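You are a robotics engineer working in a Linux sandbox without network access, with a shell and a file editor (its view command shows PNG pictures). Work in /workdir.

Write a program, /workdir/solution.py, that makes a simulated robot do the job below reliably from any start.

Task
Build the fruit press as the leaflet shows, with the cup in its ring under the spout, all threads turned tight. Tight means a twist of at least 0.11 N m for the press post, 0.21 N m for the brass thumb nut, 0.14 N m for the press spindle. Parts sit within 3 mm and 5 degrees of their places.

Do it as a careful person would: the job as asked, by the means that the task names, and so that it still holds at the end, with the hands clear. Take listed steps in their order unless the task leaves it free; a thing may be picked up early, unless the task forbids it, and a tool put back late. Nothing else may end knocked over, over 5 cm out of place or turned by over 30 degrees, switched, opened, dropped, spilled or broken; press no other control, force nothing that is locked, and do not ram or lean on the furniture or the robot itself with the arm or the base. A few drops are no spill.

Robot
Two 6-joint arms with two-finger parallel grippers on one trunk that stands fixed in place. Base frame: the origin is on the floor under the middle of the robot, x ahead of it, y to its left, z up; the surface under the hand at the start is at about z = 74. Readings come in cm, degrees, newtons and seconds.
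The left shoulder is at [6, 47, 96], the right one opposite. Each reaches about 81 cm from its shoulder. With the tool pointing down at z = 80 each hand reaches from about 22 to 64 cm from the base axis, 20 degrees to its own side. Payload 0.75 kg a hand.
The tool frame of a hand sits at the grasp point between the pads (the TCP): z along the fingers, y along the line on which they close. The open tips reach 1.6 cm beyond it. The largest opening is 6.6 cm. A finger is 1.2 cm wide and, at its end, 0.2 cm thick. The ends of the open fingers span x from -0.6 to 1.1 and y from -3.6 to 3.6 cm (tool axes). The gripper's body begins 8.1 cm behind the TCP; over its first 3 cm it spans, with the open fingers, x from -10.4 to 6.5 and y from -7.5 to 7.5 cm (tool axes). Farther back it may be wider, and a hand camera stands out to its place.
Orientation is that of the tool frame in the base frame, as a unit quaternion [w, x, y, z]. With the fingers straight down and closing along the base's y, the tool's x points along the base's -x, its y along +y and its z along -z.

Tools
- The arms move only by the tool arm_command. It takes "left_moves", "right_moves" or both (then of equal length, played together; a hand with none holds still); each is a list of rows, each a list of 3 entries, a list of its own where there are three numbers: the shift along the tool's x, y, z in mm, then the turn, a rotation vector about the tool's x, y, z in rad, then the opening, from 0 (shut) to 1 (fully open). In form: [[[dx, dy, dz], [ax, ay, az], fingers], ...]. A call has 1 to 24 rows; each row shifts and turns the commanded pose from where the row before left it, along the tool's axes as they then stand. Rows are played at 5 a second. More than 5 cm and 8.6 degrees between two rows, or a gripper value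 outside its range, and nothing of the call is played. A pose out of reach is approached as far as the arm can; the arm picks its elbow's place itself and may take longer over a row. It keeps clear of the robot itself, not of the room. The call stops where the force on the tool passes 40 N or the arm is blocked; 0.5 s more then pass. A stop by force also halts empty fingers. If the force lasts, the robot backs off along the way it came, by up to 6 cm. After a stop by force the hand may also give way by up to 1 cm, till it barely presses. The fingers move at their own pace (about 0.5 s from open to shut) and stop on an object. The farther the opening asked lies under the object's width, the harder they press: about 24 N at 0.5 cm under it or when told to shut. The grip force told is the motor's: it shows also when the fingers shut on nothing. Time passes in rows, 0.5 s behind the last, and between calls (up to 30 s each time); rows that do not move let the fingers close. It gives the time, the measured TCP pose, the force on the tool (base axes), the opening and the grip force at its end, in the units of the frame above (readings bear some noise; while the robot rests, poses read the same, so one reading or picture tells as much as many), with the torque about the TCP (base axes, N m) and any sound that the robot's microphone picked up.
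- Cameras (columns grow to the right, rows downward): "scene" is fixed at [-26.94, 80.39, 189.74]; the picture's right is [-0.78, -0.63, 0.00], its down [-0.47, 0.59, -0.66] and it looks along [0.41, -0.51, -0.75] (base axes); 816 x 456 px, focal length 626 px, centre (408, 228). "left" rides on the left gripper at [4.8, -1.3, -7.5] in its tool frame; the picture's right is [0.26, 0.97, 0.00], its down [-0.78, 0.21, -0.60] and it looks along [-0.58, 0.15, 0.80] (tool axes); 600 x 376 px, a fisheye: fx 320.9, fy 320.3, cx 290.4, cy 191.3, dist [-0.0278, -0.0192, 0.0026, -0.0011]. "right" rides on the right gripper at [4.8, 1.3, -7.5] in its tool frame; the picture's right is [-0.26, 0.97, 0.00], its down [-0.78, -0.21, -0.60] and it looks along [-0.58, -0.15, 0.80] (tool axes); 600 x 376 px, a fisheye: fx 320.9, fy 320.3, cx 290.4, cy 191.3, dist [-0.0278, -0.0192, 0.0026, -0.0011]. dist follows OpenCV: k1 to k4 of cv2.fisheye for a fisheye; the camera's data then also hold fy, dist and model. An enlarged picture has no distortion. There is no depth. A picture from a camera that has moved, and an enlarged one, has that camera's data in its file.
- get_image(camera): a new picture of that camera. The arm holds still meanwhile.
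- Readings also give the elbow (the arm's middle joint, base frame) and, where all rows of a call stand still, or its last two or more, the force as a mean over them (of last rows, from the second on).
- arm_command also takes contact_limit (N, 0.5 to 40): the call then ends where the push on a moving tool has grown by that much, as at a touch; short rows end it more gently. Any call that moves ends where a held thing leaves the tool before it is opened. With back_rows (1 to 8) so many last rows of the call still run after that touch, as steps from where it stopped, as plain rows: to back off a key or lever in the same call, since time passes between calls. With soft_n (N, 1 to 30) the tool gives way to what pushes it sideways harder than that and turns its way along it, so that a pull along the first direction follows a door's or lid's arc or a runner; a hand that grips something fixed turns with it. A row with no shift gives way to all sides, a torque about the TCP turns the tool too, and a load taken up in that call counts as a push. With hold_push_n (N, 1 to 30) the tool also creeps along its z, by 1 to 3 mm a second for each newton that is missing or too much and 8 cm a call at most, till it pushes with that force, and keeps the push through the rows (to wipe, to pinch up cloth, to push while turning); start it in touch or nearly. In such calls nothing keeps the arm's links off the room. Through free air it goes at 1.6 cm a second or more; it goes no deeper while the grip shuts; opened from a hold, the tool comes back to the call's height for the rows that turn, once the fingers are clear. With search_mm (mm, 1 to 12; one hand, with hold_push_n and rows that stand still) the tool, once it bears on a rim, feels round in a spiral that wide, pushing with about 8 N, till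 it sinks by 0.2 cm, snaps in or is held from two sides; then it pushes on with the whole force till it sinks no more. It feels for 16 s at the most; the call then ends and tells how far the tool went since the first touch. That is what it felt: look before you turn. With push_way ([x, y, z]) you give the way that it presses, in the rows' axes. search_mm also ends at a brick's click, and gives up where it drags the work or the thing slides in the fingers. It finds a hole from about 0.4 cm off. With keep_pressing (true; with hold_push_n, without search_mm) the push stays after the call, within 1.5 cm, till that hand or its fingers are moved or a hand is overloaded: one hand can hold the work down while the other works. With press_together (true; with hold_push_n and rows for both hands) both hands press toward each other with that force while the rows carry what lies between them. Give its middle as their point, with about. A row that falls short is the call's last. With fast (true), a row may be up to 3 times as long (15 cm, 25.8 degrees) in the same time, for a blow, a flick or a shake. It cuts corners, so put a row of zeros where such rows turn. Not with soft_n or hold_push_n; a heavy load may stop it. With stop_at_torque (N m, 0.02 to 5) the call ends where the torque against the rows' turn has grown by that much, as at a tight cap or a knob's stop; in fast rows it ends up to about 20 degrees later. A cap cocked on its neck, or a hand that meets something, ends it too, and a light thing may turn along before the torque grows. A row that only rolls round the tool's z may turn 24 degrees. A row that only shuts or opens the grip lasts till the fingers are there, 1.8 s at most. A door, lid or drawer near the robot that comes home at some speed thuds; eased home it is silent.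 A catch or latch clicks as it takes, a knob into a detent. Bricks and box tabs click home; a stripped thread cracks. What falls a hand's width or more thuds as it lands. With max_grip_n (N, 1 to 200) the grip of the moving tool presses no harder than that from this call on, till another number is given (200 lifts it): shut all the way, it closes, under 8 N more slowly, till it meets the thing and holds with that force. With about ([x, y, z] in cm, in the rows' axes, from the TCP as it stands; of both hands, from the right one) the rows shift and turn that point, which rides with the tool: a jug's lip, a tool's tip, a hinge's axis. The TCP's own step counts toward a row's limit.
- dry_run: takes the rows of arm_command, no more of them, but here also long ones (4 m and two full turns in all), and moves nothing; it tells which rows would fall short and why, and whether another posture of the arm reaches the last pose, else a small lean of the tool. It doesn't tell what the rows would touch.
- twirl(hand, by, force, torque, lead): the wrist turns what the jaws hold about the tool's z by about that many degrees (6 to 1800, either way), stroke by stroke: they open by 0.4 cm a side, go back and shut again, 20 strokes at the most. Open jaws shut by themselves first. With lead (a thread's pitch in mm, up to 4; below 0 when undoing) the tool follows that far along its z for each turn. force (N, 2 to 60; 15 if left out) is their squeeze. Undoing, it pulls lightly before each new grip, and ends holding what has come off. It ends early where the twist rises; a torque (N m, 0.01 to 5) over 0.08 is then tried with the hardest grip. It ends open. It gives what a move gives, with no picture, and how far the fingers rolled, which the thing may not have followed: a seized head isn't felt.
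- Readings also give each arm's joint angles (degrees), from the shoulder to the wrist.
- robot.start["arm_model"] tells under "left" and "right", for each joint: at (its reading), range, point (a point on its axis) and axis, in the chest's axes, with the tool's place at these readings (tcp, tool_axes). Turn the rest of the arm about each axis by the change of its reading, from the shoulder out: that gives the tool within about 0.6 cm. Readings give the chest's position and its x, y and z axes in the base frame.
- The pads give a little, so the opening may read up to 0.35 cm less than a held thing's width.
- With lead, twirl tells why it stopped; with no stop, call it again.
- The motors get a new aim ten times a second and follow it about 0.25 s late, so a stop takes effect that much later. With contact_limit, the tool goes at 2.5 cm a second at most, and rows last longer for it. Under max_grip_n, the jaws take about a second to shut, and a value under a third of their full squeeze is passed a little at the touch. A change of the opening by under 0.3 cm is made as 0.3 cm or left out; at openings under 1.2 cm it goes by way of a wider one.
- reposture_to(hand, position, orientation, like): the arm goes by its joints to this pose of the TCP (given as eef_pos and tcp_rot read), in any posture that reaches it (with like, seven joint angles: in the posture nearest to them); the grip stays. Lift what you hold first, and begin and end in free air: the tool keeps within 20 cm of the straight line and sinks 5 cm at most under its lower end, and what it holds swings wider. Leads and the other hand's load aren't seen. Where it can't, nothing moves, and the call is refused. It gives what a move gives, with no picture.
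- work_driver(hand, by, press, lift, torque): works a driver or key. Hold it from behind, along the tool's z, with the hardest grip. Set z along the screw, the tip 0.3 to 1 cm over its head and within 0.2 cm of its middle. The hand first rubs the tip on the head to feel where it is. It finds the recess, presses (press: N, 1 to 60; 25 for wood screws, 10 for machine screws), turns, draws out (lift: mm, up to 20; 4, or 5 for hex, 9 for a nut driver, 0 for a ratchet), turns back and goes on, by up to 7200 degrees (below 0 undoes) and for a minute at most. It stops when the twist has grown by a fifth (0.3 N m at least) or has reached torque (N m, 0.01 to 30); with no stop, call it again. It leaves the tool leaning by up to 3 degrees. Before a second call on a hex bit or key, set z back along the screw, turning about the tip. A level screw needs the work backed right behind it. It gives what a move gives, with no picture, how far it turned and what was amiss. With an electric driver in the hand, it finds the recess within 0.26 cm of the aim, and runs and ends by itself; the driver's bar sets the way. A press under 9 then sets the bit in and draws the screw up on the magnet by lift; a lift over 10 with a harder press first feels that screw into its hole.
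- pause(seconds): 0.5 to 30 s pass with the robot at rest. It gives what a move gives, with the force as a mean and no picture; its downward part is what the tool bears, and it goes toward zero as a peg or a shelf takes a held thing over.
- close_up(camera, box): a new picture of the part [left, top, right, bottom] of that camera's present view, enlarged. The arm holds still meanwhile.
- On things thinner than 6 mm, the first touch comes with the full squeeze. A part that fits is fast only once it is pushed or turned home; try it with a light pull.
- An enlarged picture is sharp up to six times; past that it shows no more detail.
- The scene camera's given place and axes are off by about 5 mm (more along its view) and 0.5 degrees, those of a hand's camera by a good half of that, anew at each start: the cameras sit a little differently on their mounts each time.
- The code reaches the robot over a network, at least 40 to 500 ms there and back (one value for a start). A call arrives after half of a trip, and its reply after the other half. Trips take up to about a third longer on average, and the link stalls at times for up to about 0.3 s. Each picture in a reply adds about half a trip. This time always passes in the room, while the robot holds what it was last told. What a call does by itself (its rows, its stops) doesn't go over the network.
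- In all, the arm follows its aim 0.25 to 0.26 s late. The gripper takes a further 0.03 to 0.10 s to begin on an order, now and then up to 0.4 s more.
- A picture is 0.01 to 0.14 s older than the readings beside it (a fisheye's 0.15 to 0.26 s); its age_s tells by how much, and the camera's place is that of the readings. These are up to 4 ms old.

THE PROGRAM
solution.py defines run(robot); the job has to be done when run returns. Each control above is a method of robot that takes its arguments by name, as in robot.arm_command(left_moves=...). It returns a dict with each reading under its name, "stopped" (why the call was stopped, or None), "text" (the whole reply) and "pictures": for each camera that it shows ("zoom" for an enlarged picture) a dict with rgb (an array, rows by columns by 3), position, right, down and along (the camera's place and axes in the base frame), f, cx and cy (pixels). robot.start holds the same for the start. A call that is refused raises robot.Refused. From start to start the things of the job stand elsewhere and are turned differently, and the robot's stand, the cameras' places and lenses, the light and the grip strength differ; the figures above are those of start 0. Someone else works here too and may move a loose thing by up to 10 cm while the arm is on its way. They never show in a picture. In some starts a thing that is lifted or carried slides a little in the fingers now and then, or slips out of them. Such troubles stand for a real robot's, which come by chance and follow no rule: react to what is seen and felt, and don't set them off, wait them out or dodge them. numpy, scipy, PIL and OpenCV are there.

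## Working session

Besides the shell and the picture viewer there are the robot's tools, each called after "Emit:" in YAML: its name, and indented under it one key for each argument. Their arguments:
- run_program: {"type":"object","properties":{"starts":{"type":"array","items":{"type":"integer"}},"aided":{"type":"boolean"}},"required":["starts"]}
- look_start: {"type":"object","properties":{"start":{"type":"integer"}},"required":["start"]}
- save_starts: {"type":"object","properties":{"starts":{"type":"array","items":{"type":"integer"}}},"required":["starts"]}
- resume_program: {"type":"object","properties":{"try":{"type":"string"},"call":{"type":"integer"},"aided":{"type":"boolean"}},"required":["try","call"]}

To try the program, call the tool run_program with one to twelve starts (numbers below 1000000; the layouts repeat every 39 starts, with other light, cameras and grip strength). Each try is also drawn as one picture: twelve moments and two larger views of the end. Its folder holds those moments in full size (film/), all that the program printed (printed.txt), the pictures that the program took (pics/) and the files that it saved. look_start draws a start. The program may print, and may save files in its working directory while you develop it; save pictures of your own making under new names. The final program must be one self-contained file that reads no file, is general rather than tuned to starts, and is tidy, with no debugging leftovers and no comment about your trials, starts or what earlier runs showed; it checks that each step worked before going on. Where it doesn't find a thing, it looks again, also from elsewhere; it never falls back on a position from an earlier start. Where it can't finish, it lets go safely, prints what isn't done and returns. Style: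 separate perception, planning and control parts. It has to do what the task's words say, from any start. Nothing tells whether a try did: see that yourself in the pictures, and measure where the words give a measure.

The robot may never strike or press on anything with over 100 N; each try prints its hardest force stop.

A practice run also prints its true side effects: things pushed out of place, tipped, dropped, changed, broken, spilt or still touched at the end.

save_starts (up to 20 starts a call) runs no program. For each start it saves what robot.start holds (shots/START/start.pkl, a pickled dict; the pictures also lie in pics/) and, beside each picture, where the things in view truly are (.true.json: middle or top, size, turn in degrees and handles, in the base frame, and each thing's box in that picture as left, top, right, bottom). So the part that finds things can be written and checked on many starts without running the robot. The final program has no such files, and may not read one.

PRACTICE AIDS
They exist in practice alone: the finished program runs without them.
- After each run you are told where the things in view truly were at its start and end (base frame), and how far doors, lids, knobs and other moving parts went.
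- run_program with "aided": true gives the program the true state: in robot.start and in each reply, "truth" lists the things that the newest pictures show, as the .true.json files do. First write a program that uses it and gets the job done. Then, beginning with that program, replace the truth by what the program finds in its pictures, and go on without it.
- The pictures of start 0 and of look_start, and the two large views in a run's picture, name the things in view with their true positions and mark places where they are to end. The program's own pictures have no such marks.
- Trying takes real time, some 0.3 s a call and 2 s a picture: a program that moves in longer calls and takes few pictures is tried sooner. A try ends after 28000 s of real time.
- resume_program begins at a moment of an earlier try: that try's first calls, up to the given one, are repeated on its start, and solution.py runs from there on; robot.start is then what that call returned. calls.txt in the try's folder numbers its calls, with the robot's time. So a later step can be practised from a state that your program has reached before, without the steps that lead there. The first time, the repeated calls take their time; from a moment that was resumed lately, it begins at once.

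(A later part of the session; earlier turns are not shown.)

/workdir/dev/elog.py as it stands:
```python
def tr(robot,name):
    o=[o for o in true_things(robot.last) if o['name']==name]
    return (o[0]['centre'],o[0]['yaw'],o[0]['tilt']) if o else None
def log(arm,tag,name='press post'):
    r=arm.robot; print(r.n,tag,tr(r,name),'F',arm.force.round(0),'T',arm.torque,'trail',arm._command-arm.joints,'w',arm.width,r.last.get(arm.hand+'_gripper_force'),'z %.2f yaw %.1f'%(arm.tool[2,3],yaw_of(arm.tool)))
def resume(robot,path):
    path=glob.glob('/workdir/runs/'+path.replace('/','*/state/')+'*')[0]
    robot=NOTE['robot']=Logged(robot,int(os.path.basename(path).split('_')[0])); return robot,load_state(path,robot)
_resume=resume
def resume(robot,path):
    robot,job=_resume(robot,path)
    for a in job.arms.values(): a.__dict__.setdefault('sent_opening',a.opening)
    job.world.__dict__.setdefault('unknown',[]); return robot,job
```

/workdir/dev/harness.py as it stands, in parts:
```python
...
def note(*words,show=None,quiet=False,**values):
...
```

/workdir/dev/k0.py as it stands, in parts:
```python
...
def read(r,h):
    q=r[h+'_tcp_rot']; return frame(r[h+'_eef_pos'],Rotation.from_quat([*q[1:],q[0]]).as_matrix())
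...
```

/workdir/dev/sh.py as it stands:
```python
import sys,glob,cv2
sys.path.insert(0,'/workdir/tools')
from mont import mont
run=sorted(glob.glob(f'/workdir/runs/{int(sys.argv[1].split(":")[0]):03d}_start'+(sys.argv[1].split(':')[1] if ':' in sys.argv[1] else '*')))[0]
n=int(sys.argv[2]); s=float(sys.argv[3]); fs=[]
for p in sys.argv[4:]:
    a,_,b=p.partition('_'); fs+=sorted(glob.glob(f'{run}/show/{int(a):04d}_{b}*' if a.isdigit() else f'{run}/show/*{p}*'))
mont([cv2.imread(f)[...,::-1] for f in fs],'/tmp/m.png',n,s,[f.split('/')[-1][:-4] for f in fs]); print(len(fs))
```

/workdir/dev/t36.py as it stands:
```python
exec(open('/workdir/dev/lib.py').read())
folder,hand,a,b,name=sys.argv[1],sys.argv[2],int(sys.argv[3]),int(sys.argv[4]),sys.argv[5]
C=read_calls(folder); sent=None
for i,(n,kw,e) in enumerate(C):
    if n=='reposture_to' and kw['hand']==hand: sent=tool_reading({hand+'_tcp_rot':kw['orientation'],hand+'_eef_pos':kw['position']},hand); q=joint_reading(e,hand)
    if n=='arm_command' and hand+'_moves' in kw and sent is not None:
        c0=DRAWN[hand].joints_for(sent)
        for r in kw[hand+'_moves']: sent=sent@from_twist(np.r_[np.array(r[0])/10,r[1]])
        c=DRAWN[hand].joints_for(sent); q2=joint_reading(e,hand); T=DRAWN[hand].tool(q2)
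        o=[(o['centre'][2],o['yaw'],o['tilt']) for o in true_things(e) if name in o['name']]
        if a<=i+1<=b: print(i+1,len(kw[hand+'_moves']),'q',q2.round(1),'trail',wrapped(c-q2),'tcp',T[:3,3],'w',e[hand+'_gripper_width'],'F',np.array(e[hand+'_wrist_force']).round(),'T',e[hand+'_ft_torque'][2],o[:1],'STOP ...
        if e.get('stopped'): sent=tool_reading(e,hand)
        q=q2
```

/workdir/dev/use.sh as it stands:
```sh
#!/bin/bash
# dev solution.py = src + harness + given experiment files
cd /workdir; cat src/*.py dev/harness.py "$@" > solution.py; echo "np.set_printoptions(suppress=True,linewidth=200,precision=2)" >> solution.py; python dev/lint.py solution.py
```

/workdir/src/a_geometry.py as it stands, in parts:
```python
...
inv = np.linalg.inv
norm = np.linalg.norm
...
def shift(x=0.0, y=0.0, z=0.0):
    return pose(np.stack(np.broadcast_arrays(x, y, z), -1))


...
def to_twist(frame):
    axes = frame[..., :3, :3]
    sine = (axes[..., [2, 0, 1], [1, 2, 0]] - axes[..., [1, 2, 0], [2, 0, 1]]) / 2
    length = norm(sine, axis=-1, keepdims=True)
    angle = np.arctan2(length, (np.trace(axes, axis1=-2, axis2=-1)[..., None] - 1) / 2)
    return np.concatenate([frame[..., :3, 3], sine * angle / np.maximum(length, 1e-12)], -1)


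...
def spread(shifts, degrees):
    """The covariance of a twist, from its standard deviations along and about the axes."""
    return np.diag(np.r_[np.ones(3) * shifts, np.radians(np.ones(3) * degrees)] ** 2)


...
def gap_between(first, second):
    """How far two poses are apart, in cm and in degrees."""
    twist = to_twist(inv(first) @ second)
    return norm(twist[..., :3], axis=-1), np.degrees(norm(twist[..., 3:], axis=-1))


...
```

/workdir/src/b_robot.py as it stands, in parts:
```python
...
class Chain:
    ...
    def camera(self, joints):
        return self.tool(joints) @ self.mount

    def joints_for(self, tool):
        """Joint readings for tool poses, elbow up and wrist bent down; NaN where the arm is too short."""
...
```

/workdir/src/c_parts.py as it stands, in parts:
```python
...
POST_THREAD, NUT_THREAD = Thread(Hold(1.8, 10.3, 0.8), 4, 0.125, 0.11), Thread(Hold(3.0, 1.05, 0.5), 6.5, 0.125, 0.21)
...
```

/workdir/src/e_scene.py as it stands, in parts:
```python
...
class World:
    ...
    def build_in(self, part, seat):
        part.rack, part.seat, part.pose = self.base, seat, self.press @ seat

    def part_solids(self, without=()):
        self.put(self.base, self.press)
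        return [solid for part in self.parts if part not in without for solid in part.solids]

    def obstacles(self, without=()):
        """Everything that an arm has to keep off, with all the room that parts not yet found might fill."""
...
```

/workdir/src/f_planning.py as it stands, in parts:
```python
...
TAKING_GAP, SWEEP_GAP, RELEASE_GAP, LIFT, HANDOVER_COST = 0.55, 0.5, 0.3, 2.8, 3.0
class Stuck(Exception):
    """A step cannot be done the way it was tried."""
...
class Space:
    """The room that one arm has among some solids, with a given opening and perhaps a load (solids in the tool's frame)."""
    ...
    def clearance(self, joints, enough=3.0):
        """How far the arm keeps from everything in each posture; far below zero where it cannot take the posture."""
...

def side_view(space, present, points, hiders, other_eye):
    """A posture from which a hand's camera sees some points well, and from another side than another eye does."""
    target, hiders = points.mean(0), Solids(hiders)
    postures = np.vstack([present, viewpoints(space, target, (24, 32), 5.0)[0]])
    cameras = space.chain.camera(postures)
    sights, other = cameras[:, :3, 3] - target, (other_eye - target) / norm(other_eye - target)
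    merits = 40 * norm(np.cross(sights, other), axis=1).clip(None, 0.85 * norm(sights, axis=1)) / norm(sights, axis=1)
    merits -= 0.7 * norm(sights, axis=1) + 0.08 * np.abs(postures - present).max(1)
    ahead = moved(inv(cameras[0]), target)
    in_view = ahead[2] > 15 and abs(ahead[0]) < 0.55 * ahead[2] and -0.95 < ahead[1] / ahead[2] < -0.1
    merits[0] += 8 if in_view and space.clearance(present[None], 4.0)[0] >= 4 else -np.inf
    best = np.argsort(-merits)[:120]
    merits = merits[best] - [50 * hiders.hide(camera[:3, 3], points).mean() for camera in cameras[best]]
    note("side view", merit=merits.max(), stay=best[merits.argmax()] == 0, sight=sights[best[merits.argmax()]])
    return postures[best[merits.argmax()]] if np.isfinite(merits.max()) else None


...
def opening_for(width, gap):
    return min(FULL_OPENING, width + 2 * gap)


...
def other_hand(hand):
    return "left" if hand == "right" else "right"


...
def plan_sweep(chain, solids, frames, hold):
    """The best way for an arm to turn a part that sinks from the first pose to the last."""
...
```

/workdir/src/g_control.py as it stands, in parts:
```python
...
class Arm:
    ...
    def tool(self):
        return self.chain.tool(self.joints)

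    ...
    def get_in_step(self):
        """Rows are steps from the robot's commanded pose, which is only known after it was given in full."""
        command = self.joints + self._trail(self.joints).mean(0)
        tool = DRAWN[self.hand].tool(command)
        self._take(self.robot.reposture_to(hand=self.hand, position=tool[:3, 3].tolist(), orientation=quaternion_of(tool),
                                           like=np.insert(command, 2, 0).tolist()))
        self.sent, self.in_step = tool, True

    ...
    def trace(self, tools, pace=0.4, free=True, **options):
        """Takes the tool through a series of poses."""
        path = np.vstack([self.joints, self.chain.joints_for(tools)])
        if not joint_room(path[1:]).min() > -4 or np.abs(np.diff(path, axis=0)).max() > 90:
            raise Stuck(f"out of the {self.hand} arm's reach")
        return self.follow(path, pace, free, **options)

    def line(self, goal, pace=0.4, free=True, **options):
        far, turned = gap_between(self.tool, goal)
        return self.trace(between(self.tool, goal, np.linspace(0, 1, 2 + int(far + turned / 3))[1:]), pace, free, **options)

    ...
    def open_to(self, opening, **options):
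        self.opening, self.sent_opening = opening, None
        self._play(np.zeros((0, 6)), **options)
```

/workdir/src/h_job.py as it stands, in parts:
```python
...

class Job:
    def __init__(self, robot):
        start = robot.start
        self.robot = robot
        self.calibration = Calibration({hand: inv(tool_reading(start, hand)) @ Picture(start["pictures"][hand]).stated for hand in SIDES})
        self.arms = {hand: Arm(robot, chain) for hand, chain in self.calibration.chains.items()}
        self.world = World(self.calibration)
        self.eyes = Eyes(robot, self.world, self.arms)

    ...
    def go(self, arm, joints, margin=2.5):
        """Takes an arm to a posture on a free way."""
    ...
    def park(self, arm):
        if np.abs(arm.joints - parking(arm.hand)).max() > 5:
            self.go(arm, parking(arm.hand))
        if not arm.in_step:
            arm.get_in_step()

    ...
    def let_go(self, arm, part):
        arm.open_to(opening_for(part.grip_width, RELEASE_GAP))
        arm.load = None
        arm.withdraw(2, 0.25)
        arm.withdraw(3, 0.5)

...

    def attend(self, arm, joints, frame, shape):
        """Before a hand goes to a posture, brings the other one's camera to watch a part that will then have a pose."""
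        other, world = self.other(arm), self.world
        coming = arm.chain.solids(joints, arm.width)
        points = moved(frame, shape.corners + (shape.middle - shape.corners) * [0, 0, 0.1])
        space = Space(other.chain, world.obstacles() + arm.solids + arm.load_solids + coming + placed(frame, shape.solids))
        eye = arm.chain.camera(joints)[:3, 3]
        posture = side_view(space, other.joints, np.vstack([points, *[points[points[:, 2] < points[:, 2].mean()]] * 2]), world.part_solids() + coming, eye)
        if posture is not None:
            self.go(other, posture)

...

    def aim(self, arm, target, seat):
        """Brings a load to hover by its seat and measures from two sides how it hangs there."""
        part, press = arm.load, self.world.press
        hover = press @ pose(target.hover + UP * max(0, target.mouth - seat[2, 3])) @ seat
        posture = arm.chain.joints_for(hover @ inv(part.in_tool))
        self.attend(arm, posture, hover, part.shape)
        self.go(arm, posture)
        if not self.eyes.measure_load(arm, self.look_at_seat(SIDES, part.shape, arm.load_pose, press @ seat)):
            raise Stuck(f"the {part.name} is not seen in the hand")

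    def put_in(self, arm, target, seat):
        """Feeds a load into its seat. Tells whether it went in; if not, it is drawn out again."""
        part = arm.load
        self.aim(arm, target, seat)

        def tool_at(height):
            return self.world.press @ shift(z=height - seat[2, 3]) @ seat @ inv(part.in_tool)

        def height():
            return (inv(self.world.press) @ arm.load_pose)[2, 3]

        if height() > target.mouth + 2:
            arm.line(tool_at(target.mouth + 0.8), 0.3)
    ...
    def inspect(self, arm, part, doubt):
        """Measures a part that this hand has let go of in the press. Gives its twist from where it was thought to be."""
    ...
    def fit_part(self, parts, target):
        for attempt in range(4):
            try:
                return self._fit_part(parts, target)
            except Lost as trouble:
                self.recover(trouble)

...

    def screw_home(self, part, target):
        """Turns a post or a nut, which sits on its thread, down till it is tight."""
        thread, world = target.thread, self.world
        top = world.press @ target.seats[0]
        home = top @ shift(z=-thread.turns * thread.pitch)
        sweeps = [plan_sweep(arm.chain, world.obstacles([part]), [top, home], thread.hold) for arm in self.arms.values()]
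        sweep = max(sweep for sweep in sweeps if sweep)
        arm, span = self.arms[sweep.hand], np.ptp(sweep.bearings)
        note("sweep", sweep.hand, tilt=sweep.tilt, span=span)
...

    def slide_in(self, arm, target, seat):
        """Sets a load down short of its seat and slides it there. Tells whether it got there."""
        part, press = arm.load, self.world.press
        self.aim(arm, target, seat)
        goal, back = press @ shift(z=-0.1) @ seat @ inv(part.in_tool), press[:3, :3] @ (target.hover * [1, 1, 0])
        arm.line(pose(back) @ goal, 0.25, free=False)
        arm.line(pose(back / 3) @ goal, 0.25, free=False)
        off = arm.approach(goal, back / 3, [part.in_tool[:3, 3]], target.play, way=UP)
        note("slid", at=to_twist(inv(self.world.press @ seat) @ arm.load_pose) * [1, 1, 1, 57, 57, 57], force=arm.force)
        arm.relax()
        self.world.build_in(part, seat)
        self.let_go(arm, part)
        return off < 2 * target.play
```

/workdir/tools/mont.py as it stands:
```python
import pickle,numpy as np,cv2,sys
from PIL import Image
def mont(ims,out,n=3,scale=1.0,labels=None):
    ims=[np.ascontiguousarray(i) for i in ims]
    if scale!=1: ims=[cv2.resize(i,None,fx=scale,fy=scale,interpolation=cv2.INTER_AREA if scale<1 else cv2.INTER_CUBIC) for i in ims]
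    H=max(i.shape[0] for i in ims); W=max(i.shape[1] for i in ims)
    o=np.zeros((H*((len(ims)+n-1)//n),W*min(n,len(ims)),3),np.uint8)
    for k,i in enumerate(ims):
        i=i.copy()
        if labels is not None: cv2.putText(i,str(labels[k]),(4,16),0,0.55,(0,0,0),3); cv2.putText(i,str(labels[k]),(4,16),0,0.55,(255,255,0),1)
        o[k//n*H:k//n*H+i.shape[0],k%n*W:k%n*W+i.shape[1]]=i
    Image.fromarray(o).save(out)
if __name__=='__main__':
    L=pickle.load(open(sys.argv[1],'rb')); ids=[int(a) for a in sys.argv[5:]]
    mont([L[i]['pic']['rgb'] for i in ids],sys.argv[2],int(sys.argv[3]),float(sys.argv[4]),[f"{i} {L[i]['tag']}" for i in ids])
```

View /tmp/m.png

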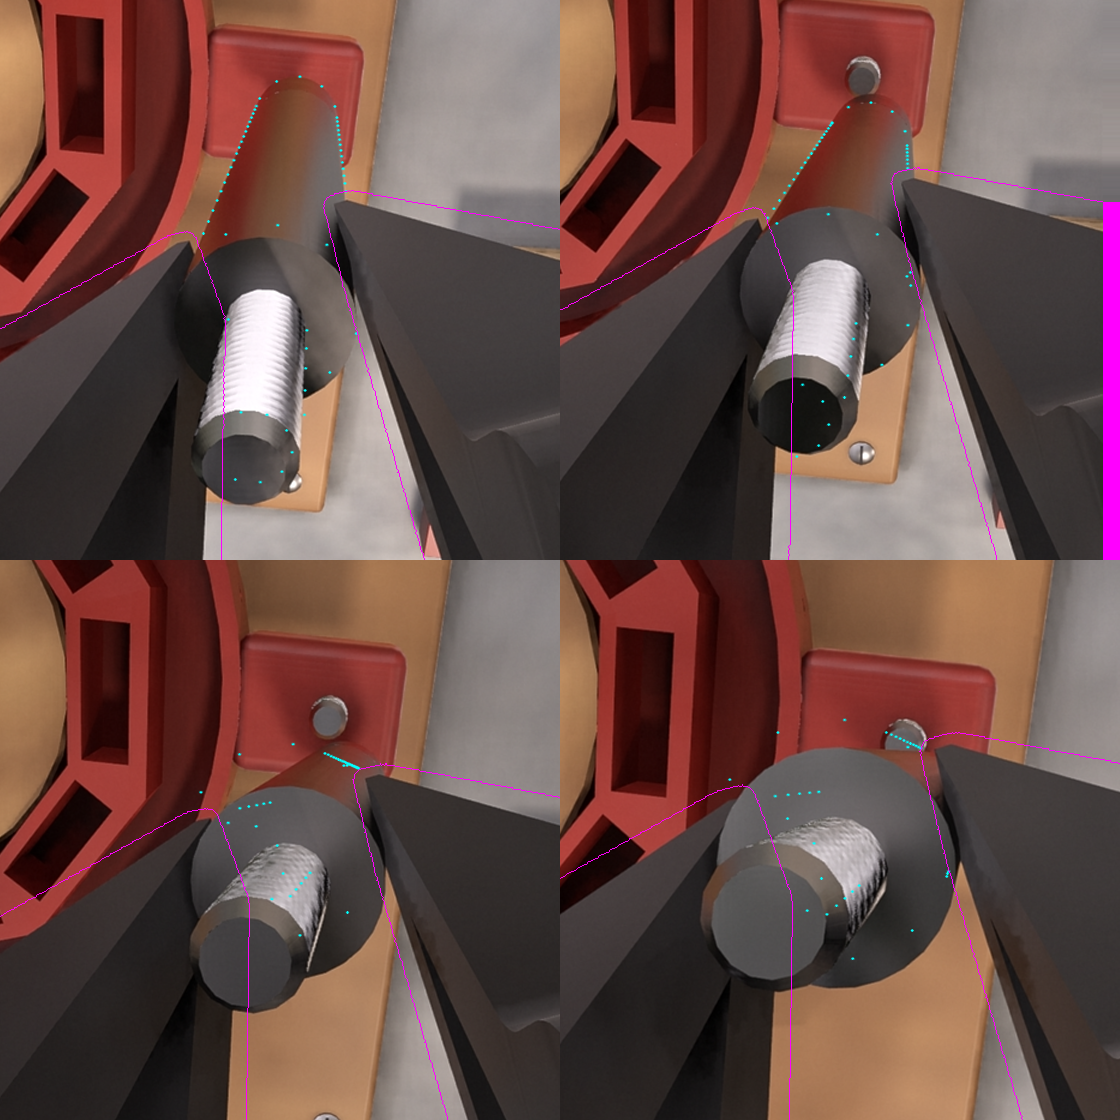

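```bash
cd /workdir; python - <<'E'
p='src/f_planning.py'; s=open(p).read()
s=s.replace('''def side_view(space, present, points, hiders, other_eye):
    """A posture from which a hand's camera sees some points well, and from another side than another eye does."""''','''def side_view(space, present, points, hiders, other_eye, across, avoid=()):
    """A posture from which a hand's camera sees some points well: from another side than another eye does, as nearly
    as may be along a line across, and not from the places to avoid."""''')
s=s.replace('''    merits = 40 * norm(np.cross(sights, other), axis=1).clip(None, 0.85 * norm(sights, axis=1)) / norm(sights, axis=1)
    merits -= 0.7 * norm(sights, axis=1) + 0.08 * np.abs(postures - present).max(1)
''','''    ways = sights / norm(sights, axis=1, keepdims=True)
    merits = 40 * norm(np.cross(ways, other), axis=1).clip(None, 0.85) + 30 * np.abs(ways @ across).clip(None, 0.65)
    merits -= 0.7 * norm(sights, axis=1) + 0.08 * np.abs(postures - present).max(1)
    for place in avoid:
        merits -= 2 * (12 - norm(cameras[:, :3, 3] - place, axis=1)).clip(0)
''')
s=s.replace("sight=sights[best[merits.argmax()]])","sight=sights[best[merits.argmax()]], across=abs(ways[best[merits.argmax()]] @ across))")
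open(p,'w').write(s)

p='src/h_job.py'; s=open(p).read()
s=s.replace("def attend(self, arm, joints, frame, shape):","def attend(self, arm, joints, frame, shape, avoid=()):")
s=s.replace("world.part_solids() + coming, eye)","world.part_solids() + coming, eye, arm.chain.tool(joints)[:3, 1], avoid)")
s=s.replace("def aim(self, arm, target, seat):","def aim(self, arm, target, seat, avoid):")
s=s.replace("        self.attend(arm, posture, hover, part.shape)\n","        self.attend(arm, posture, hover, part.shape, avoid)\n")
s=s.replace("        part = arm.load\n        self.aim(arm, target, seat)\n","        part = arm.load\n")
s=s.replace("        part, press = arm.load, self.world.press\n        self.aim(arm, target, seat)\n","        part, press = arm.load, self.world.press\n")
s=s.replace('''        for attempt in range(4):
            if (self.slide_in if target.hover[0] else self.put_in)(arm, target, seat):
''','''        eyes = []
        for attempt in range(6):
            self.aim(arm, target, seat, eyes[attempt % 2:])
            eyes.append(self.other(arm).chain.camera(self.other(arm).joints)[:3, 3])
            if (self.slide_in if target.hover[0] else self.put_in)(arm, target, seat):
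''')
a=s.index("    def screw_home("); b=s.index("    def slide_in(")
s=s[:a]+'''    def stroke(self, arm, sweep, thread, frame, degrees, **options):
        """Grips a part, turns it by up to some degrees, and swings back open. Gives the turn and the twist at its end."""
        bearings = sweep.bearings[:1 + round(degrees / 5)]
        frames = frame @ shift(z=thread.pitch * (bearings - bearings[0]) / 360)
        tools = sweep.tools(frames, bearings)
        arm.open_to(0)
        if not -0.45 < arm.width - thread.hold.width < 0.25:
            raise Stuck("the fingers miss the part that they are to turn")
        through = arm.trace(tools[1:], 1.3 if degrees > SHORT_STROKE else 0.7, free=False, **options)
        reached, twist = gap_between(tools, arm.tool)[1].argmin(), arm.torque[2]
        note("stroke", turned=bearings[0] - bearings[reached], width=arm.width, twist=twist, off=to_twist(inv(tools[reached]) @ arm.tool)[:3], true=tr(self.robot, 'press post' if thread is POST_THREAD else 'brass thumb nut'))
        arm.opening = opening_for(thread.hold.width, SWEEP_GAP)
        if not through:
            arm.open_to(arm.opening)
            arm.get_in_step()
        arm.trace(sweep.tools(frames[reached], bearings[reached::-1]), 1.3)
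        return bearings[0] - bearings[reached], twist

    def screw_home(self, part, target):
        """Turns a post or a nut, which sits on its thread, down till it is tight.

        Long strokes take it most of the way. In short ones the fingers, which hold more than the twist that is asked
        for, slip on it without being thrown off."""
        thread, world = target.thread, self.world
        home = target.seats[0] @ shift(z=-thread.turns * thread.pitch)
        ends = [world.press @ target.seats[0], world.press @ home]
        sweeps = [plan_sweep(arm.chain, world.obstacles([part]), ends, thread.hold) for arm in self.arms.values()]
        if not any(sweeps):
            raise Stuck(f"no hand can turn the {target.name}")
        sweep = max(sweep for sweep in sweeps if sweep)
        arm, other = self.arms[sweep.hand], self.arms[other_hand(sweep.hand)]
        note("sweep", sweep.hand, tilt=sweep.tilt, span=np.ptp(sweep.bearings))
        part.grip_width, long_strokes = thread.hold.width, True
        for attempt in range(5):
            left = np.clip(360 * (part.seat[2, 3] - home[2, 3]) / thread.pitch, 0, 360 * thread.turns)
            long_strokes = long_strokes and left > 450
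            if Space(arm.chain, other.solids).clearance(arm.chain.joints_for(sweep.tools(ends[0], sweep.bearings))).min() < 3:
                self.park(other)
            arm.opening = opening_for(thread.hold.width, SWEEP_GAP)
            first = sweep.tools(world.press @ home @ shift(z=thread.pitch * left / 360), sweep.bearings[0])
            self.go(arm, arm.chain.joints_for(first @ shift(z=-2)))
            arm.line(first, 0.4)
            due, twists = left - 240 if long_strokes else 1.3 * left + 150, [0, 0]
            while due > 20 and min(twists[-2:]) < FIRM_TWIST:
                frame = world.press @ home @ shift(z=thread.pitch * left / 360)
                if long_strokes:
                    turned, twist = self.stroke(arm, sweep, thread, frame, due, stop_at_torque=0.27)
                    due = due if turned > min(due, np.ptp(sweep.bearings)) - 30 else 0
                else:
                    turned, twist = self.stroke(arm, sweep, thread, frame, SHORT_STROKE)
                due, left, twists = due - max(turned, 20), max(0, left - turned), twists + [twist]
            world.build_in(part, home @ shift(z=thread.pitch * left / 360))
            self.let_go(arm, part)
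            self.inspect(arm, part, spread([0.03, 0.03, 0.3], [0.2, 0.2, 2]))
            if not long_strokes and part.seat[2, 3] - home[2, 3] < 0.06 and max(twists[-3:]) > thread.twist:
                return
        raise Stuck(f"the {target.name} does not get tight")

'''+s[b:]
s=s.replace("class Job:",'''SHORT_STROKE, FIRM_TWIST = 35, 0.24


class Job:''')
open(p,'w').write(s)
E
dev/use.sh dev/elog.py dev/e25.py
```

```text
(no output)
```

Emit:
run_program:
  starts: [23,26,21]
  aided: true

```text
start 23: the program ran to its end; ended at 553 s after 257 calls; force stops 0; side effects: none; picture: runs/033_start23/film.png
truly, at the start (base frame, cm): oak stave middle [53.6, 41.9, 79.7], turned -99.0 degrees; oak stave middle [53.0, 37.8, 79.7], turned -99.0 degrees; oak stave middle [52.3, 33.6, 79.7], turned -99.0 degrees; oak stave middle [51.6, 29.5, 79.7], turned -99.0 degrees; oak stave middle [50.9, 25.3, 79.7], turned -99.0 degrees; oak stave middle [59.2, 41.0, 79.7], turned -99.0 degrees; oak stave middle [58.5, 36.9, 79.7], turned -99.0 degrees; oak stave middle [57.8, 32.7, 79.7], turned -99.0 degrees; oak stave middle [57.1, 28.6, 79.7], turned -99.0 degrees; oak stave middle [56.5, 24.4, 79.7], turned -99.0 degrees; basket hoop middle [56.4, -28.4, 74.8], turned -36.0 degrees; pressing ram middle [37.7, 30.0, 79.6], turned -80.0 degrees; press yoke middle [30.6, -24.9, 75.0], turned -89.0 degrees; enamel juice cup middle [36.4, 42.1, 75.7], turned -166.0 degrees; press post middle [38.3, -14.4, 83.7], turned -88.0 degrees; brass thumb nut middle [38.5, -19.3, 77.5], turned -88.0 degrees
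truly, at the end (base frame, cm): oak stave middle [53.6, 41.9, 79.7], turned -99.0 degrees; oak stave middle [53.0, 37.8, 79.7], turned -99.0 degrees; oak stave middle [52.3, 33.6, 79.7], turned -99.0 degrees; oak stave middle [51.6, 29.5, 79.7], turned -99.0 degrees; oak stave middle [50.9, 25.3, 79.7], turned -99.0 degrees; oak stave middle [59.2, 41.0, 79.7], turned -99.0 degrees; oak stave middle [58.5, 36.9, 79.7], turned -99.0 degrees; oak stave middle [57.8, 32.7, 79.7], turned -99.0 degrees; oak stave middle [57.1, 28.6, 79.7], turned -99.0 degrees; oak stave middle [56.5, 24.4, 79.7], turned -99.0 degrees; basket hoop middle [56.5, -28.4, 74.8], turned -38.0 degrees; pressing ram middle [46.1, 5.0, 85.3], turned 110.0 degrees; press yoke middle [30.6, -24.9, 75.0], turned -89.0 degrees; enamel juice cup middle [33.8, 4.8, 76.9], turned 150.0 degrees; press post middle [46.0, 15.8, 87.9], turned -168.0 degrees; brass thumb nut middle [38.5, -19.3, 77.5], turned -88.0 degrees
STUCK the post 1 is not seen in its place

start 26: the program ran to its end; ended at 1831 s after 798 calls; force stops 0; side effects: none; picture: runs/033_start26/film.png
truly, at the start (base frame, cm): oak stave middle [57.2, 49.4, 79.7], turned -91.0 degrees; oak stave middle [57.1, 45.2, 79.7], turned -91.0 degrees; oak stave middle [57.0, 41.0, 79.7], turned -91.0 degrees; oak stave middle [57.0, 36.8, 79.7], turned -91.0 degrees; oak stave middle [56.9, 32.6, 79.7], turned -91.0 degrees; oak stave middle [62.8, 49.2, 79.7], turned -91.0 degrees; oak stave middle [62.7, 45.0, 79.7], turned -91.0 degrees; oak stave middle [62.6, 40.9, 79.7], turned -91.0 degrees; oak stave middle [62.6, 36.7, 79.7], turned -91.0 degrees; oak stave middle [62.5, 32.5, 79.7], turned -91.0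 degrees; basket hoop middle [62.0, -22.7, 74.8], turned -176.0 degrees; pressing ram middle [39.2, 32.9, 79.6], turned 87.0 degrees; press yoke middle [36.9, -18.1, 75.0], turned -88.0 degrees; enamel juice cup middle [36.9, 51.4, 75.7], turned 149.0 degrees; press post middle [45.2, -10.2, 83.7], turned -90.0 degrees; brass thumb nut middle [45.2, -15.1, 77.5], turned -90.0 degrees
truly, at the end (base frame, cm): oak stave middle [57.2, 49.4, 79.7], turned -91.0 degrees; oak stave middle [57.1, 45.2, 79.7], turned -91.0 degrees; oak stave middle [57.0, 41.0, 79.7], turned -91.0 degrees; oak stave middle [57.0, 36.8, 79.7], turned -91.0 degrees; oak stave middle [56.9, 32.6, 79.7], turned -91.0 degrees; oak stave middle [62.8, 49.2, 79.7], turned -91.0 degrees; oak stave middle [62.7, 45.0, 79.7], turned -91.0 degrees; oak stave middle [62.6, 40.9, 79.7], turned -91.0 degrees; oak stave middle [62.6, 36.7, 79.7], turned -91.0 degrees; oak stave middle [62.5, 32.5, 79.7], turned -91.0 degrees; basket hoop middle [62.0, -22.7, 74.8], turned -176.0 degrees; pressing ram middle [51.0, 10.1, 85.3], turned 115.0 degrees; press yoke middle [51.0, 10.1, 93.2], turned 90.0 degrees; enamel juice cup middle [36.9, 51.4, 75.7], turned 149.0 degrees; press post middle [51.0, 20.8, 87.9], turned -162.0 degrees; brass thumb nut middle [51.0, 20.8, 94.6], turned -143.0 degrees
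   STOP 793 stopped in row 6 (right hand): the held thing left the tool; the commanded pose is now the measured one
STUCK the spindle is not seen in the hand

start 21: the program crashed; ended at 1351 s after 529 calls; force stops 0; side effects: none; picture: runs/033_start21/film.png
truly, at the start (base frame, cm): oak stave middle [50.2, 41.4, 79.7], turned -90.0 degrees; oak stave middle [50.2, 37.2, 79.7], turned -90.0 degrees; oak stave middle [50.2, 33.0, 79.7], turned -90.0 degrees; oak stave middle [50.2, 28.8, 79.7], turned -90.0 degrees; oak stave middle [50.2, 24.6, 79.7], turned -90.0 degrees; oak stave middle [55.8, 41.4, 79.7], turned -90.0 degrees; oak stave middle [55.8, 37.2, 79.7], turned -90.0 degrees; oak stave middle [55.8, 33.0, 79.7], turned -90.0 degrees; oak stave middle [55.8, 28.8, 79.7], turned -90.0 degrees; oak stave middle [55.8, 24.6, 79.7], turned -90.0 degrees; basket hoop middle [59.2, -20.5, 74.8], turned 14.0 degrees; pressing ram middle [72.6, 34.1, 79.6], turned -56.0 degrees; press yoke middle [34.2, -24.7, 75.0], turned -89.0 degrees; enamel juice cup middle [40.3, 45.3, 75.7], turned -89.0 degrees; press post middle [43.8, -12.7, 83.7], turned -88.0 degrees; brass thumb nut middle [44.0, -17.6, 77.5], turned -88.0 degrees
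truly, at the end (base frame, cm): oak stave middle [50.2, 41.4, 79.7], turned -90.0 degrees; oak stave middle [50.2, 37.2, 79.7], turned -90.0 degrees; oak stave middle [50.2, 33.0, 79.7], turned -90.0 degrees; oak stave middle [50.2, 28.8, 79.7], turned -90.0 degrees; oak stave middle [50.2, 24.6, 79.7], turned -90.0 degrees; oak stave middle [55.8, 41.4, 79.7], turned -90.0 degrees; oak stave middle [55.8, 37.2, 79.7], turned -90.0 degrees; oak stave middle [55.8, 33.0, 79.7], turned -90.0 degrees; oak stave middle [55.8, 28.8, 79.7], turned -90.0 degrees; oak stave middle [55.8, 24.6, 79.7], turned -90.0 degrees; basket hoop middle [59.2, -20.5, 74.8], turned 14.0 degrees; pressing ram middle [51.1, 5.0, 85.3], turned -108.0 degrees; press yoke middle [51.0, 5.1, 93.2], turned 90.0 degrees; enamel juice cup middle [40.3, 45.3, 75.7], turned -89.0 degrees; press post middle [51.0, 15.8, 87.9], turned -30.0 degrees; brass thumb nut middle [51.0, 15.8, 94.6], turned -31.0 degrees
Traceback (most recent call last):
  File "solution.py", line 2234, in run
    t=nut_target(h); p=job.fit_part([p for p in W.nuts if p.rack is W.post_rack],t); job.screw_home(p,t); save_state(job,'nut')
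                                                                                     ~~~~~~~~~~~~~~^^^^^
  File "solution.py", line 2042, in screw_home
    self.go(arm, arm.chain.joints_for(first @ shift(z=-2)))
    ~~~~~~~^^^^^^^^^^^^^^^^^^^^^^^^^^^^^^^^^^^^^^^^^^^^^^^^
  File "solution.py", line 1752, in go
    if not arm.follow(path, 0.8 if arm.load else 1.0):
           ~~~~~~~~~~^^^^^^^^^^^^^^^^^^^^^^^^^^^^^^^^
  File "solution.py", line 1654, in follow
    self._play(self._commands(resampled(path, run, marks)), **options)
    ~~~~~~~~~~^^^^^^^^^^^^^^^^^^^^^^^^^^^^^^^^^^^^^^^^^^^^^^^^^^^^^^^^
  File "solution.py", line 1616, in _play
    reply = self.robot.arm_command(**{self.hand + "_moves": rows}, **options)
  File "solution.py", line 2081, in call
    r=f(**kw); e={k:v for k,v in r.items() if k!='pictures'}
Refused: row 2 steps farther than a row can; nothing moved
```

```bash
cd /workdir; sed -n '/pick post 1/,$p' runs/033_start23/notes.txt | grep -v -E "anchor|measure .* left" | cut -c1-170 | head -75
```

```text
[192] pick post 1 right cost=0.04 width=1.80 at=[ 0.   0.  10.3] tilt=9.93
[194] locate post rack support=0.76 seen=214 err=[-0.18 -0.09 -0.04 -0.19  0.26  0.64]
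[194] locate post 1 support=0.88 seen=79 err=[ 0.   -0.    0.02  0.03 -0.01 -0.  ]
[196] approach 0 off=0.20 miss=[-0.18 -0.1  -0.02] force=[0.7 0.1 1.9]
[197] approach 1 off=0.21 miss=[-0.16  0.14  0.01] force=[0.6 0.1 1.8]
[198] approach 2 off=0.09 miss=[-0.04 -0.09  0.05] force=[0.2 0.8 1.3]
[199] closed post 1 width=1.72 wanted=1.80 error=[ 0.07 -0.05 -0.06 -0.27  0.32  0.21] grip=33.00
[200] seat right post cost=0.02 seat=0
[200] side view merit=8.82 stay=False sight=[ 6.1  15.86 17.16] across=0.44
[204] measure post 1 right support=0.83 seen=118 err=[ 0.22  0.05  0.08  0.21 -0.9  -0.  ]
[205] approach 0 off=0.26 miss=[-0.18 -0.18 -0.5 ] force=[ 0.4  1.1 -0.2]
[206] approach 1 off=0.36 miss=[ 0.34 -0.09 -0.07] force=[2.6 2.4 8.6]
[207] approach 2 off=0.36 miss=[-0.04  0.35 -0.1 ] force=[1.5 2.4 9. ]
[208] approach 3 off=0.20 miss=[ 0.18 -0.09 -0.08] force=[2.3 1.6 8.8]
[209] approach 4 off=0.19 miss=[-0.17  0.08 -0.1 ] force=[ 3.2  1.6 10.2]
[210] approach 5 off=0.15 miss=[-0.   -0.15 -0.11] force=[ 1.5  1.6 10. ]
[211] pushed goal=-0.13 at=[ 0.47  0.11  0.52  0.54 -0.91  0.09] force=[ 2.9  2.7 13.4]
[212] side view merit=21.86 stay=True sight=[ 6.15 15.88 17.09] across=0.45
[215] measure post 1 right support=0.75 seen=118 err=[-1.24 -0.67  0.21 -3.63  6.44  0.04]
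[216] approach 0 off=0.37 miss=[ 0.36 -0.07 -0.08] force=[1.7 1.9 9. ]
[217] approach 1 off=0.19 miss=[-0.08  0.17 -0.08] force=[ 1.9  0.7 10.3]
[218] approach 2 off=0.11 miss=[-0.01 -0.1  -0.07] force=[2.3 1.9 8.7]
[219] approach 3 off=0.61 miss=[-0.6  -0.09 -0.56] force=[ 0.5 -0.1 -1.2]
[220] approach 4 off=0.22 miss=[ 0.14 -0.17 -0.06] force=[0.7 0.7 5. ]
[221] approach 5 off=0.22 miss=[-0.22  0.01 -0.55] force=[ 0.1 -0.3 -1.2]
[222] pushed goal=-0.13 at=[ 0.03 -0.01 -0.46 -0.03 -0.22  0.14] force=[ 2.1  4.4 -1.6]
[223] pushed goal=-0.25 at=[ 0.04 -0.02 -0.46 -0.02 -0.26  0.09] force=[ 2.   4.8 -2.1]
[224] pushed goal=-0.70 at=[ 0.36  0.18 -0.56  0.43 -0.89  0.26] force=[1.4 1.8 7.3]
[228] side view merit=14.05 stay=True sight=[ 6.15 15.89 18.7 ] across=0.42
[230] measure post 1 right support=0.15 seen=158 err=[0.02 0.05 0.39 1.74 0.33 0.  ]
[230] pick cup left cost=0.00 width=5.45 at=[0.  0.  2.5] tilt=0.00
[234] locate cup support=0.74 seen=115 err=[ 0.24  0.    0.19  0.44 -1.22 -0.  ]
[236] approach 0 off=0.20 miss=[-0.2  -0.01  0.06] force=[0.8 0.8 1.7]
[237] approach 1 off=0.11 miss=[-0.03  0.1   0.08] force=[0.9 0.6 0.9]
[238] closed cup width=5.45 wanted=5.45 error=[ 0.02 -0.1  -0.08  0.12  0.09 -0.07] grip=33.10
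[239] seat cup cost=0.00 seat=0
[239] side view merit=12.26 stay=False sight=[-20.89 -15.43  19.03] across=0.67
[243] measure cup right support=0.48 seen=183 err=[-0.    0.2  -0.17  0.1  -0.54 -0.01]
[246] approach 0 off=0.39 miss=[-0.23 -0.31  0.16] force=[-3.3  3.4  3.7]
[247] approach 1 off=0.23 miss=[-0.23 -0.02  0.14] force=[-4.4  4.4  3.7]
[248] approach 2 off=0.07 miss=[0.07 0.02 0.15] force=[-3.4  4.2  3.4]
[248] slid at=[ 0.07  0.02  0.05 -0.15  0.11  0.11] force=[-3.4  4.2  3.4]
[252] side view merit=19.30 stay=True sight=[-24.05 -15.5   20.15] across=0.66
[254] measure cup right support=0.67 seen=216 err=[ 0.01  0.02  0.    0.39 -0.28  0.  ]
[254] placed cup off=[ 0.01  0.02  0.    0.39 -0.28  0.  ] at=[-12.19   0.02   1.2 ] yaw=-0.00
```

```bash
cd /workdir; cat > dev/tw.sh <<'E'
#!/bin/bash
# compact thread log
grep -E "sweep|stroke|placed (post|nut)" $1/notes.txt | sed -E 's/\[[0-9]+\] stroke turned=([0-9]+)\.00 width=[^ ]+ twist=([^ ]+) .*/\1:\2/; s/.*placed ([a-z]+ .).*at=\[(.*)\].*/\nPLACED \1 \2\n/; s/.*(sweep.*)/\1\n/' | tr '\n' '~' | sed 's/~~/\n/g; s/~/ /g'; echo
E
chmod +x dev/tw.sh; dev/tw.sh runs/033_start26; dev/tw.sh runs/033_start21; tail -n 14 runs/033_start26/notes.txt | cut -c1-200
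```

```text
 PLACED post 2  0.   10.8   7.48
sweep left tilt=0 span=325.00
325:-0.01 325:0.03 325:0.02 225:0.04
PLACED post 2 -0.   10.8   7.06
35:0.04 35:-0.01 35:0.05 35:0.03 35:0.03 35:0.01 35:0.19 35:0.20 35:0.17 35:0.17 35:0.20 35:0.17 35:0.21
PLACED post 2 -0.   10.8   6.97
 PLACED post 1  -0.   -10.79   7.48
sweep right tilt=45 span=115.00
115:0.08 115:0.12 115:0.03 115:-0.03 115:0.10 115:0.09 115:0.04 115:0.06 115:0.06 115:0.05 50:0.03
PLACED post 1   0.   -10.8    7.07
35:0.09 35:0.09 35:0.07 35:0.07 35:0.07 35:0.08 35:0.27 35:0.21 35:0.18 35:0.21 35:0.19 35:0.19 35:0.22
PLACED post 1   0.   -10.8    6.98
 PLACED nut 2 -0.11 10.79 20.55
sweep left tilt=0 span=325.00
325:0.02 325:0.04 325:0.03 325:0.02 325:0.01 325:0.02 150:0.07
PLACED nut 2 -0.  10.8 19.8
35:0.06 35:0.05 35:0.03 35:0.03 35:0.11 35:0.10 35:0.11 35:0.10 35:0.11 35:0.14 35:0.09 35:0.13 35:0.14
PLACED nut 2 -0.   10.8  19.72
35:0.11 35:0.17 35:0.15 35:0.13
PLACED nut 2 -0.   10.8  19.72
35:0.23 35:0.25 35:0.29
PLACED nut 2 -0.   10.8  19.72
 PLACED nut 1  -0.   -10.8   20.53
sweep right tilt=25 span=30.00
30:0.04 30:0.08 30:0.03 30:0.06 30:0.07 30:0.06 30:0.06 30:0.05 30:0.05 30:0.03 30:0.04 30:0.06 30:0.05 30:0.00 30:0.02 30:0.04 30:0.09 30:0.03 30:0.07 30:0.07 30:0.06 30:0.05 30:0.08 30:0.10 30:0.05 30:0.05 30:0.05 30:0.06 30:0.01 30:0.02 30:0.06 30:0.07 30:0.04 30:0.05 30:0.06 30:0.02 30:0.08 30:0.04 30:0.08 30:0.05 30:0.07 30:0.06 30:0.07 30:0.06 30:0.02 30:0.03 30:0.04 30:0.07 30:0.06 30:0.04 30:0.06 30:0.05 30:0.05 30:0.02 30:0.07 30:0.05 30:0.05 30:0.04 30:0.06 30:0.04 30:0.01 30:0.05 30:0.06 30:0.06 30:0.03 30:0.02 30:0.07 30:0.05 30:0.05 20:0.05
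PLACED nut 1   0.  -10.8  19.8
30:0.04 30:0.10 30:0.08 30:0.20 30:0.20 30:0.20 30:0.26 30:0.23 30:0.26 30:0.21 30:0.23 30:0.25 30:0.21 30:0.25 30:0.25
PLACED nut 1   0.   -10.8   19.72

 PLACED post 2  0.01 10.8   7.48
sweep left tilt=0 span=325.00
325:0.01 325:0.03 325:0.04 225:0.02
PLACED post 2 -0.   10.8   7.12
35:0.05 35:0.00 35:0.03 35:0.01 35:0.05 35:0.04 35:0.12 35:0.15 35:0.19 35:0.16 35:0.22 35:0.18 35:0.17 35:0.16 35:0.20 35:0.21 35:0.22 35:0.15 35:0.16 35:0.18
PLACED post 2 -0.   10.8   6.99
 PLACED post 1   0.01 -10.79   7.48
sweep right tilt=40 span=140.00
140:0.11 140:0.08 140:0.04 140:0.05 140:0.07 140:0.09 140:0.06 140:0.06 80:0.03
PLACED post 1   0.   -10.8    7.07
35:0.05 35:0.08 35:0.08 35:0.10 35:0.12 35:0.11 35:0.21 35:0.20 35:0.22 35:0.20 35:0.20 35:0.23 35:0.19
PLACED post 1   0.   -10.8    6.98
 PLACED nut 2 -0.01 10.81 20.53
sweep left tilt=0 span=325.00
325:0.03 325:0.02 325:0.06 325:0.01 325:0.06 325:0.03 150:0.00
PLACED nut 2 -0.  10.8 19.8
35:0.03 35:0.05 35:0.05 35:0.25 35:0.26
PLACED nut 2  0.   10.8  19.74
 PLACED nut 1  -0.   -10.8   20.53
sweep right tilt=30 span=115.00
115:0.09 115:0.07 115:0.09 115:0.07 115:0.07 115:0.09 115:0.08 115:0.08 115:0.06 115:0.10 115:0.06 115:0.08 115:0.10 115:0.06 115:0.06 115:0.08 115:0.09 115:0.05 30:0.04
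PLACED nut 1  -0.   -10.76  19.76

[785] measure nut 1 right support=0.83 seen=82 err=[ 0.    0.   -0.    0.04  0.06  0.  ]
[785] placed nut 1 off=[ 0.    0.   -0.    0.04  0.06  0.  ] at=[  0.   -10.8   19.72] yaw=0.00
[785] pick spindle right cost=1.17 width=2.60 at=[0.   0.   7.75] tilt=58.50
[787] locate spindle support=0.59 seen=102 err=[-0.01 -0.22 -0.03 -0.98 -0.58  1.62]
[789] approach 0 off=0.41 miss=[-0.4  -0.27 -0.03] force=[-1.4 -2.2  1.4]
[790] approach 1 off=0.25 miss=[-0.31 -0.18  0.15] force=[-2.4 -1.4  1.7]
[791] approach 2 off=0.08 miss=[-0.24 -0.    0.2 ] force=[-1.4 -2.4  1.7]
[792] closed spindle width=2.50 wanted=2.60 error=[-0.06 -0.06 -0.3  -0.29  0.13 -0.3 ] grip=33.40
[793] seat spindle cost=0.60 seat=4
[793] side view merit=25.47 stay=False sight=[-6.35 19.89 12.14] across=0.77
[797] anchor left support=0.77 seen=330 err=[ 0.21  0.01  0.22 -0.05 -0.06 -0.05]
[798] anchor right support=0.73 seen=150 err=[ 0.02  0.   -0.08 -0.01  0.09  0.04]
[798] measure spindle left support=0.17 seen=156 err=[-0.32  0.19 -0.19  0.46  0.37  0.47]
[798] measure spindle right support=0.17 seen=156 err=[-0.32  0.19 -0.19  0.46  0.37  0.47]
```

```bash
cd /workdir; python dev/sh.py 033:26 3 0.75 787_locate 798_measure; python - <<'E'
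import cv2,glob,numpy as np
m=cv2.imread('/tmp/m.png'); f=sorted(glob.glob('runs/033_start26/film/*')); print(f[-3:]); 
E
sed -n '/placed nut 2/,/pick nut 1/p' runs/033_start26/notes.txt | grep stroke | cut -c1-140 | tail -22; python dev/t36.py runs/033_start21 right 520 529 x 2>&1 | tail -12 | cut -c1-220
```

```text
3
['runs/033_start26/film/09_1319s.png', 'runs/033_start26/film/10_1541s.png', 'runs/033_start26/film/11_1831s.png']
[386] stroke turned=325.00 width=2.90 twist=0.02 off=[-0.07 -0.02  0.07] true=([51.0, 20.8, 94.7], 169.0, 0)
[391] stroke turned=150.00 width=2.84 twist=0.07 off=[-0.    0.04  0.03] true=([51.0, 20.8, 94.6], 22.0, 0)
[405] stroke turned=35.00 width=2.84 twist=0.06 off=[ 0.04  0.01 -0.37] true=([51.0, 20.8, 94.6], -12.0, 0)
[408] stroke turned=35.00 width=2.86 twist=0.05 off=[-0.02  0.    0.21] true=([51.0, 20.8, 94.6], -46.0, 0)
[411] stroke turned=35.00 width=2.90 twist=0.03 off=[ 0.01 -0.01  0.1 ] true=([51.0, 20.8, 94.6], -80.0, 0)
[414] stroke turned=35.00 width=2.90 twist=0.03 off=[-0.11 -0.02  0.16] true=([51.0, 20.8, 94.6], -115.0, 0)
[417] stroke turned=35.00 width=2.83 twist=0.11 off=[ 0.02 -0.    0.12] true=([51.0, 20.8, 94.6], -130.0, 0)
[420] stroke turned=35.00 width=2.86 twist=0.10 off=[ 0.02 -0.    0.04] true=([51.0, 20.8, 94.6], -134.0, 0)
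[423] stroke turned=35.00 width=2.86 twist=0.11 off=[-0.09 -0.    0.08] true=([51.0, 20.8, 94.6], -134.0, 0)
[426] stroke turned=35.00 width=2.86 twist=0.10 off=[-0.04  0.   -0.01] true=([51.0, 20.8, 94.6], -135.0, 0)
[429] stroke turned=35.00 width=2.86 twist=0.11 off=[-0.02 -0.01 -0.  ] true=([51.0, 20.8, 94.6], -135.0, 0)
[432] stroke turned=35.00 width=2.86 twist=0.14 off=[0.1  0.   0.03] true=([51.0, 20.8, 94.6], -135.0, 0)
[435] stroke turned=35.00 width=2.86 twist=0.09 off=[-0.1   0.    0.03] true=([51.0, 20.8, 94.6], -135.0, 0)
[438] stroke turned=35.00 width=2.86 twist=0.13 off=[-0.06 -0.01  0.08] true=([51.0, 20.8, 94.6], -135.0, 0)
[441] stroke turned=35.00 width=2.86 twist=0.14 off=[0.13 0.   0.04] true=([51.0, 20.8, 94.6], -135.0, 0)
[455] stroke turned=35.00 width=2.86 twist=0.11 off=[-0.02  0.   -0.14] true=([51.0, 20.8, 94.6], -135.0, 0)
[458] stroke turned=35.00 width=2.86 twist=0.17 off=[-0.07  0.03 -0.12] true=([51.0, 20.8, 94.6], -136.0, 0)
[461] stroke turned=35.00 width=2.86 twist=0.15 off=[ 0.    0.02 -0.05] true=([51.0, 20.8, 94.6], -136.0, 0)
[464] stroke turned=35.00 width=2.86 twist=0.13 off=[ 0.04 -0.   -0.06] true=([51.0, 20.8, 94.6], -136.0, 0)
[478] stroke turned=35.00 width=2.81 twist=0.23 off=[ 0.64  0.06 -0.33] true=([51.0, 20.8, 94.6], -136.0, 0)
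[481] stroke turned=35.00 width=2.90 twist=0.25 off=[-0.06  0.04  0.07] true=([51.0, 20.8, 94.6], -143.0, 0)
[484] stroke turned=35.00 width=2.90 twist=0.29 off=[-0.02  0.   -0.  ] true=([51.0, 20.8, 94.6], -144.0, 0)
520 18 q [ 35.6  45.7  43.2  23.8  76.8 -67.5] trail [-0.14 -0.45 -0.78  0.6  -0.05 -0.55] tcp [50.67 -5.41 95.52] w 4.05 F [-6. -4. -0.] T -0.05 [] 
521 1 q [ 35.6  46.1  42.4  23.7  77.3 -67.4] trail [-0.13 -0.83  0.04  0.63 -0.56 -0.69] tcp [50.73 -5.37 95.57] w 2.83 F [-3. -2.  1.] T 0.0 [] 
522 10 q [ 39.3  34.6  63.   14.2  55.7 -37.7] trail [ 0.09 -2.24  0.44  0.19 -1.06 -0.09] tcp [50.43 -5.34 95.98] w 2.83 F [ 4.  3. -1.] T 0.04 [] 
523 8 q [ 35.6  45.8  43.   23.7  77.  -67.5] trail [-0.21 -0.59 -0.5   0.65 -0.22 -0.59] tcp [50.65 -5.35 95.52] w 4.03 F [-5. -5. -1.] T -0.03 [] 
524 1 q [ 35.6  45.9  42.9  24.   77.  -67.5] trail [-0.14 -0.68 -0.45  0.34 -0.26 -0.53] tcp [50.64 -5.32 95.49] w 3.63 F [-6. -3. -2.] T -0.04 [] 
525 5 q [ 34.8  45.1  41.3  23.8  79.8 -67. ] trail [-0.34 -2.53 -0.24  0.55 -0.19 -0.19] tcp [50.83 -6.19 97.16] w 3.63 F [ 0.  2. -2.] T -0.04 [] 
526 5 q [ 33.3  44.2  38.1  24.   84.2 -66.3] trail [-0.19 -2.51 -0.35  0.49 -0.26 -0.03] tcp [51.14 -7.62 99.67] w 3.63 F [ 2.  1. -1.] T -0.04 [] 
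```

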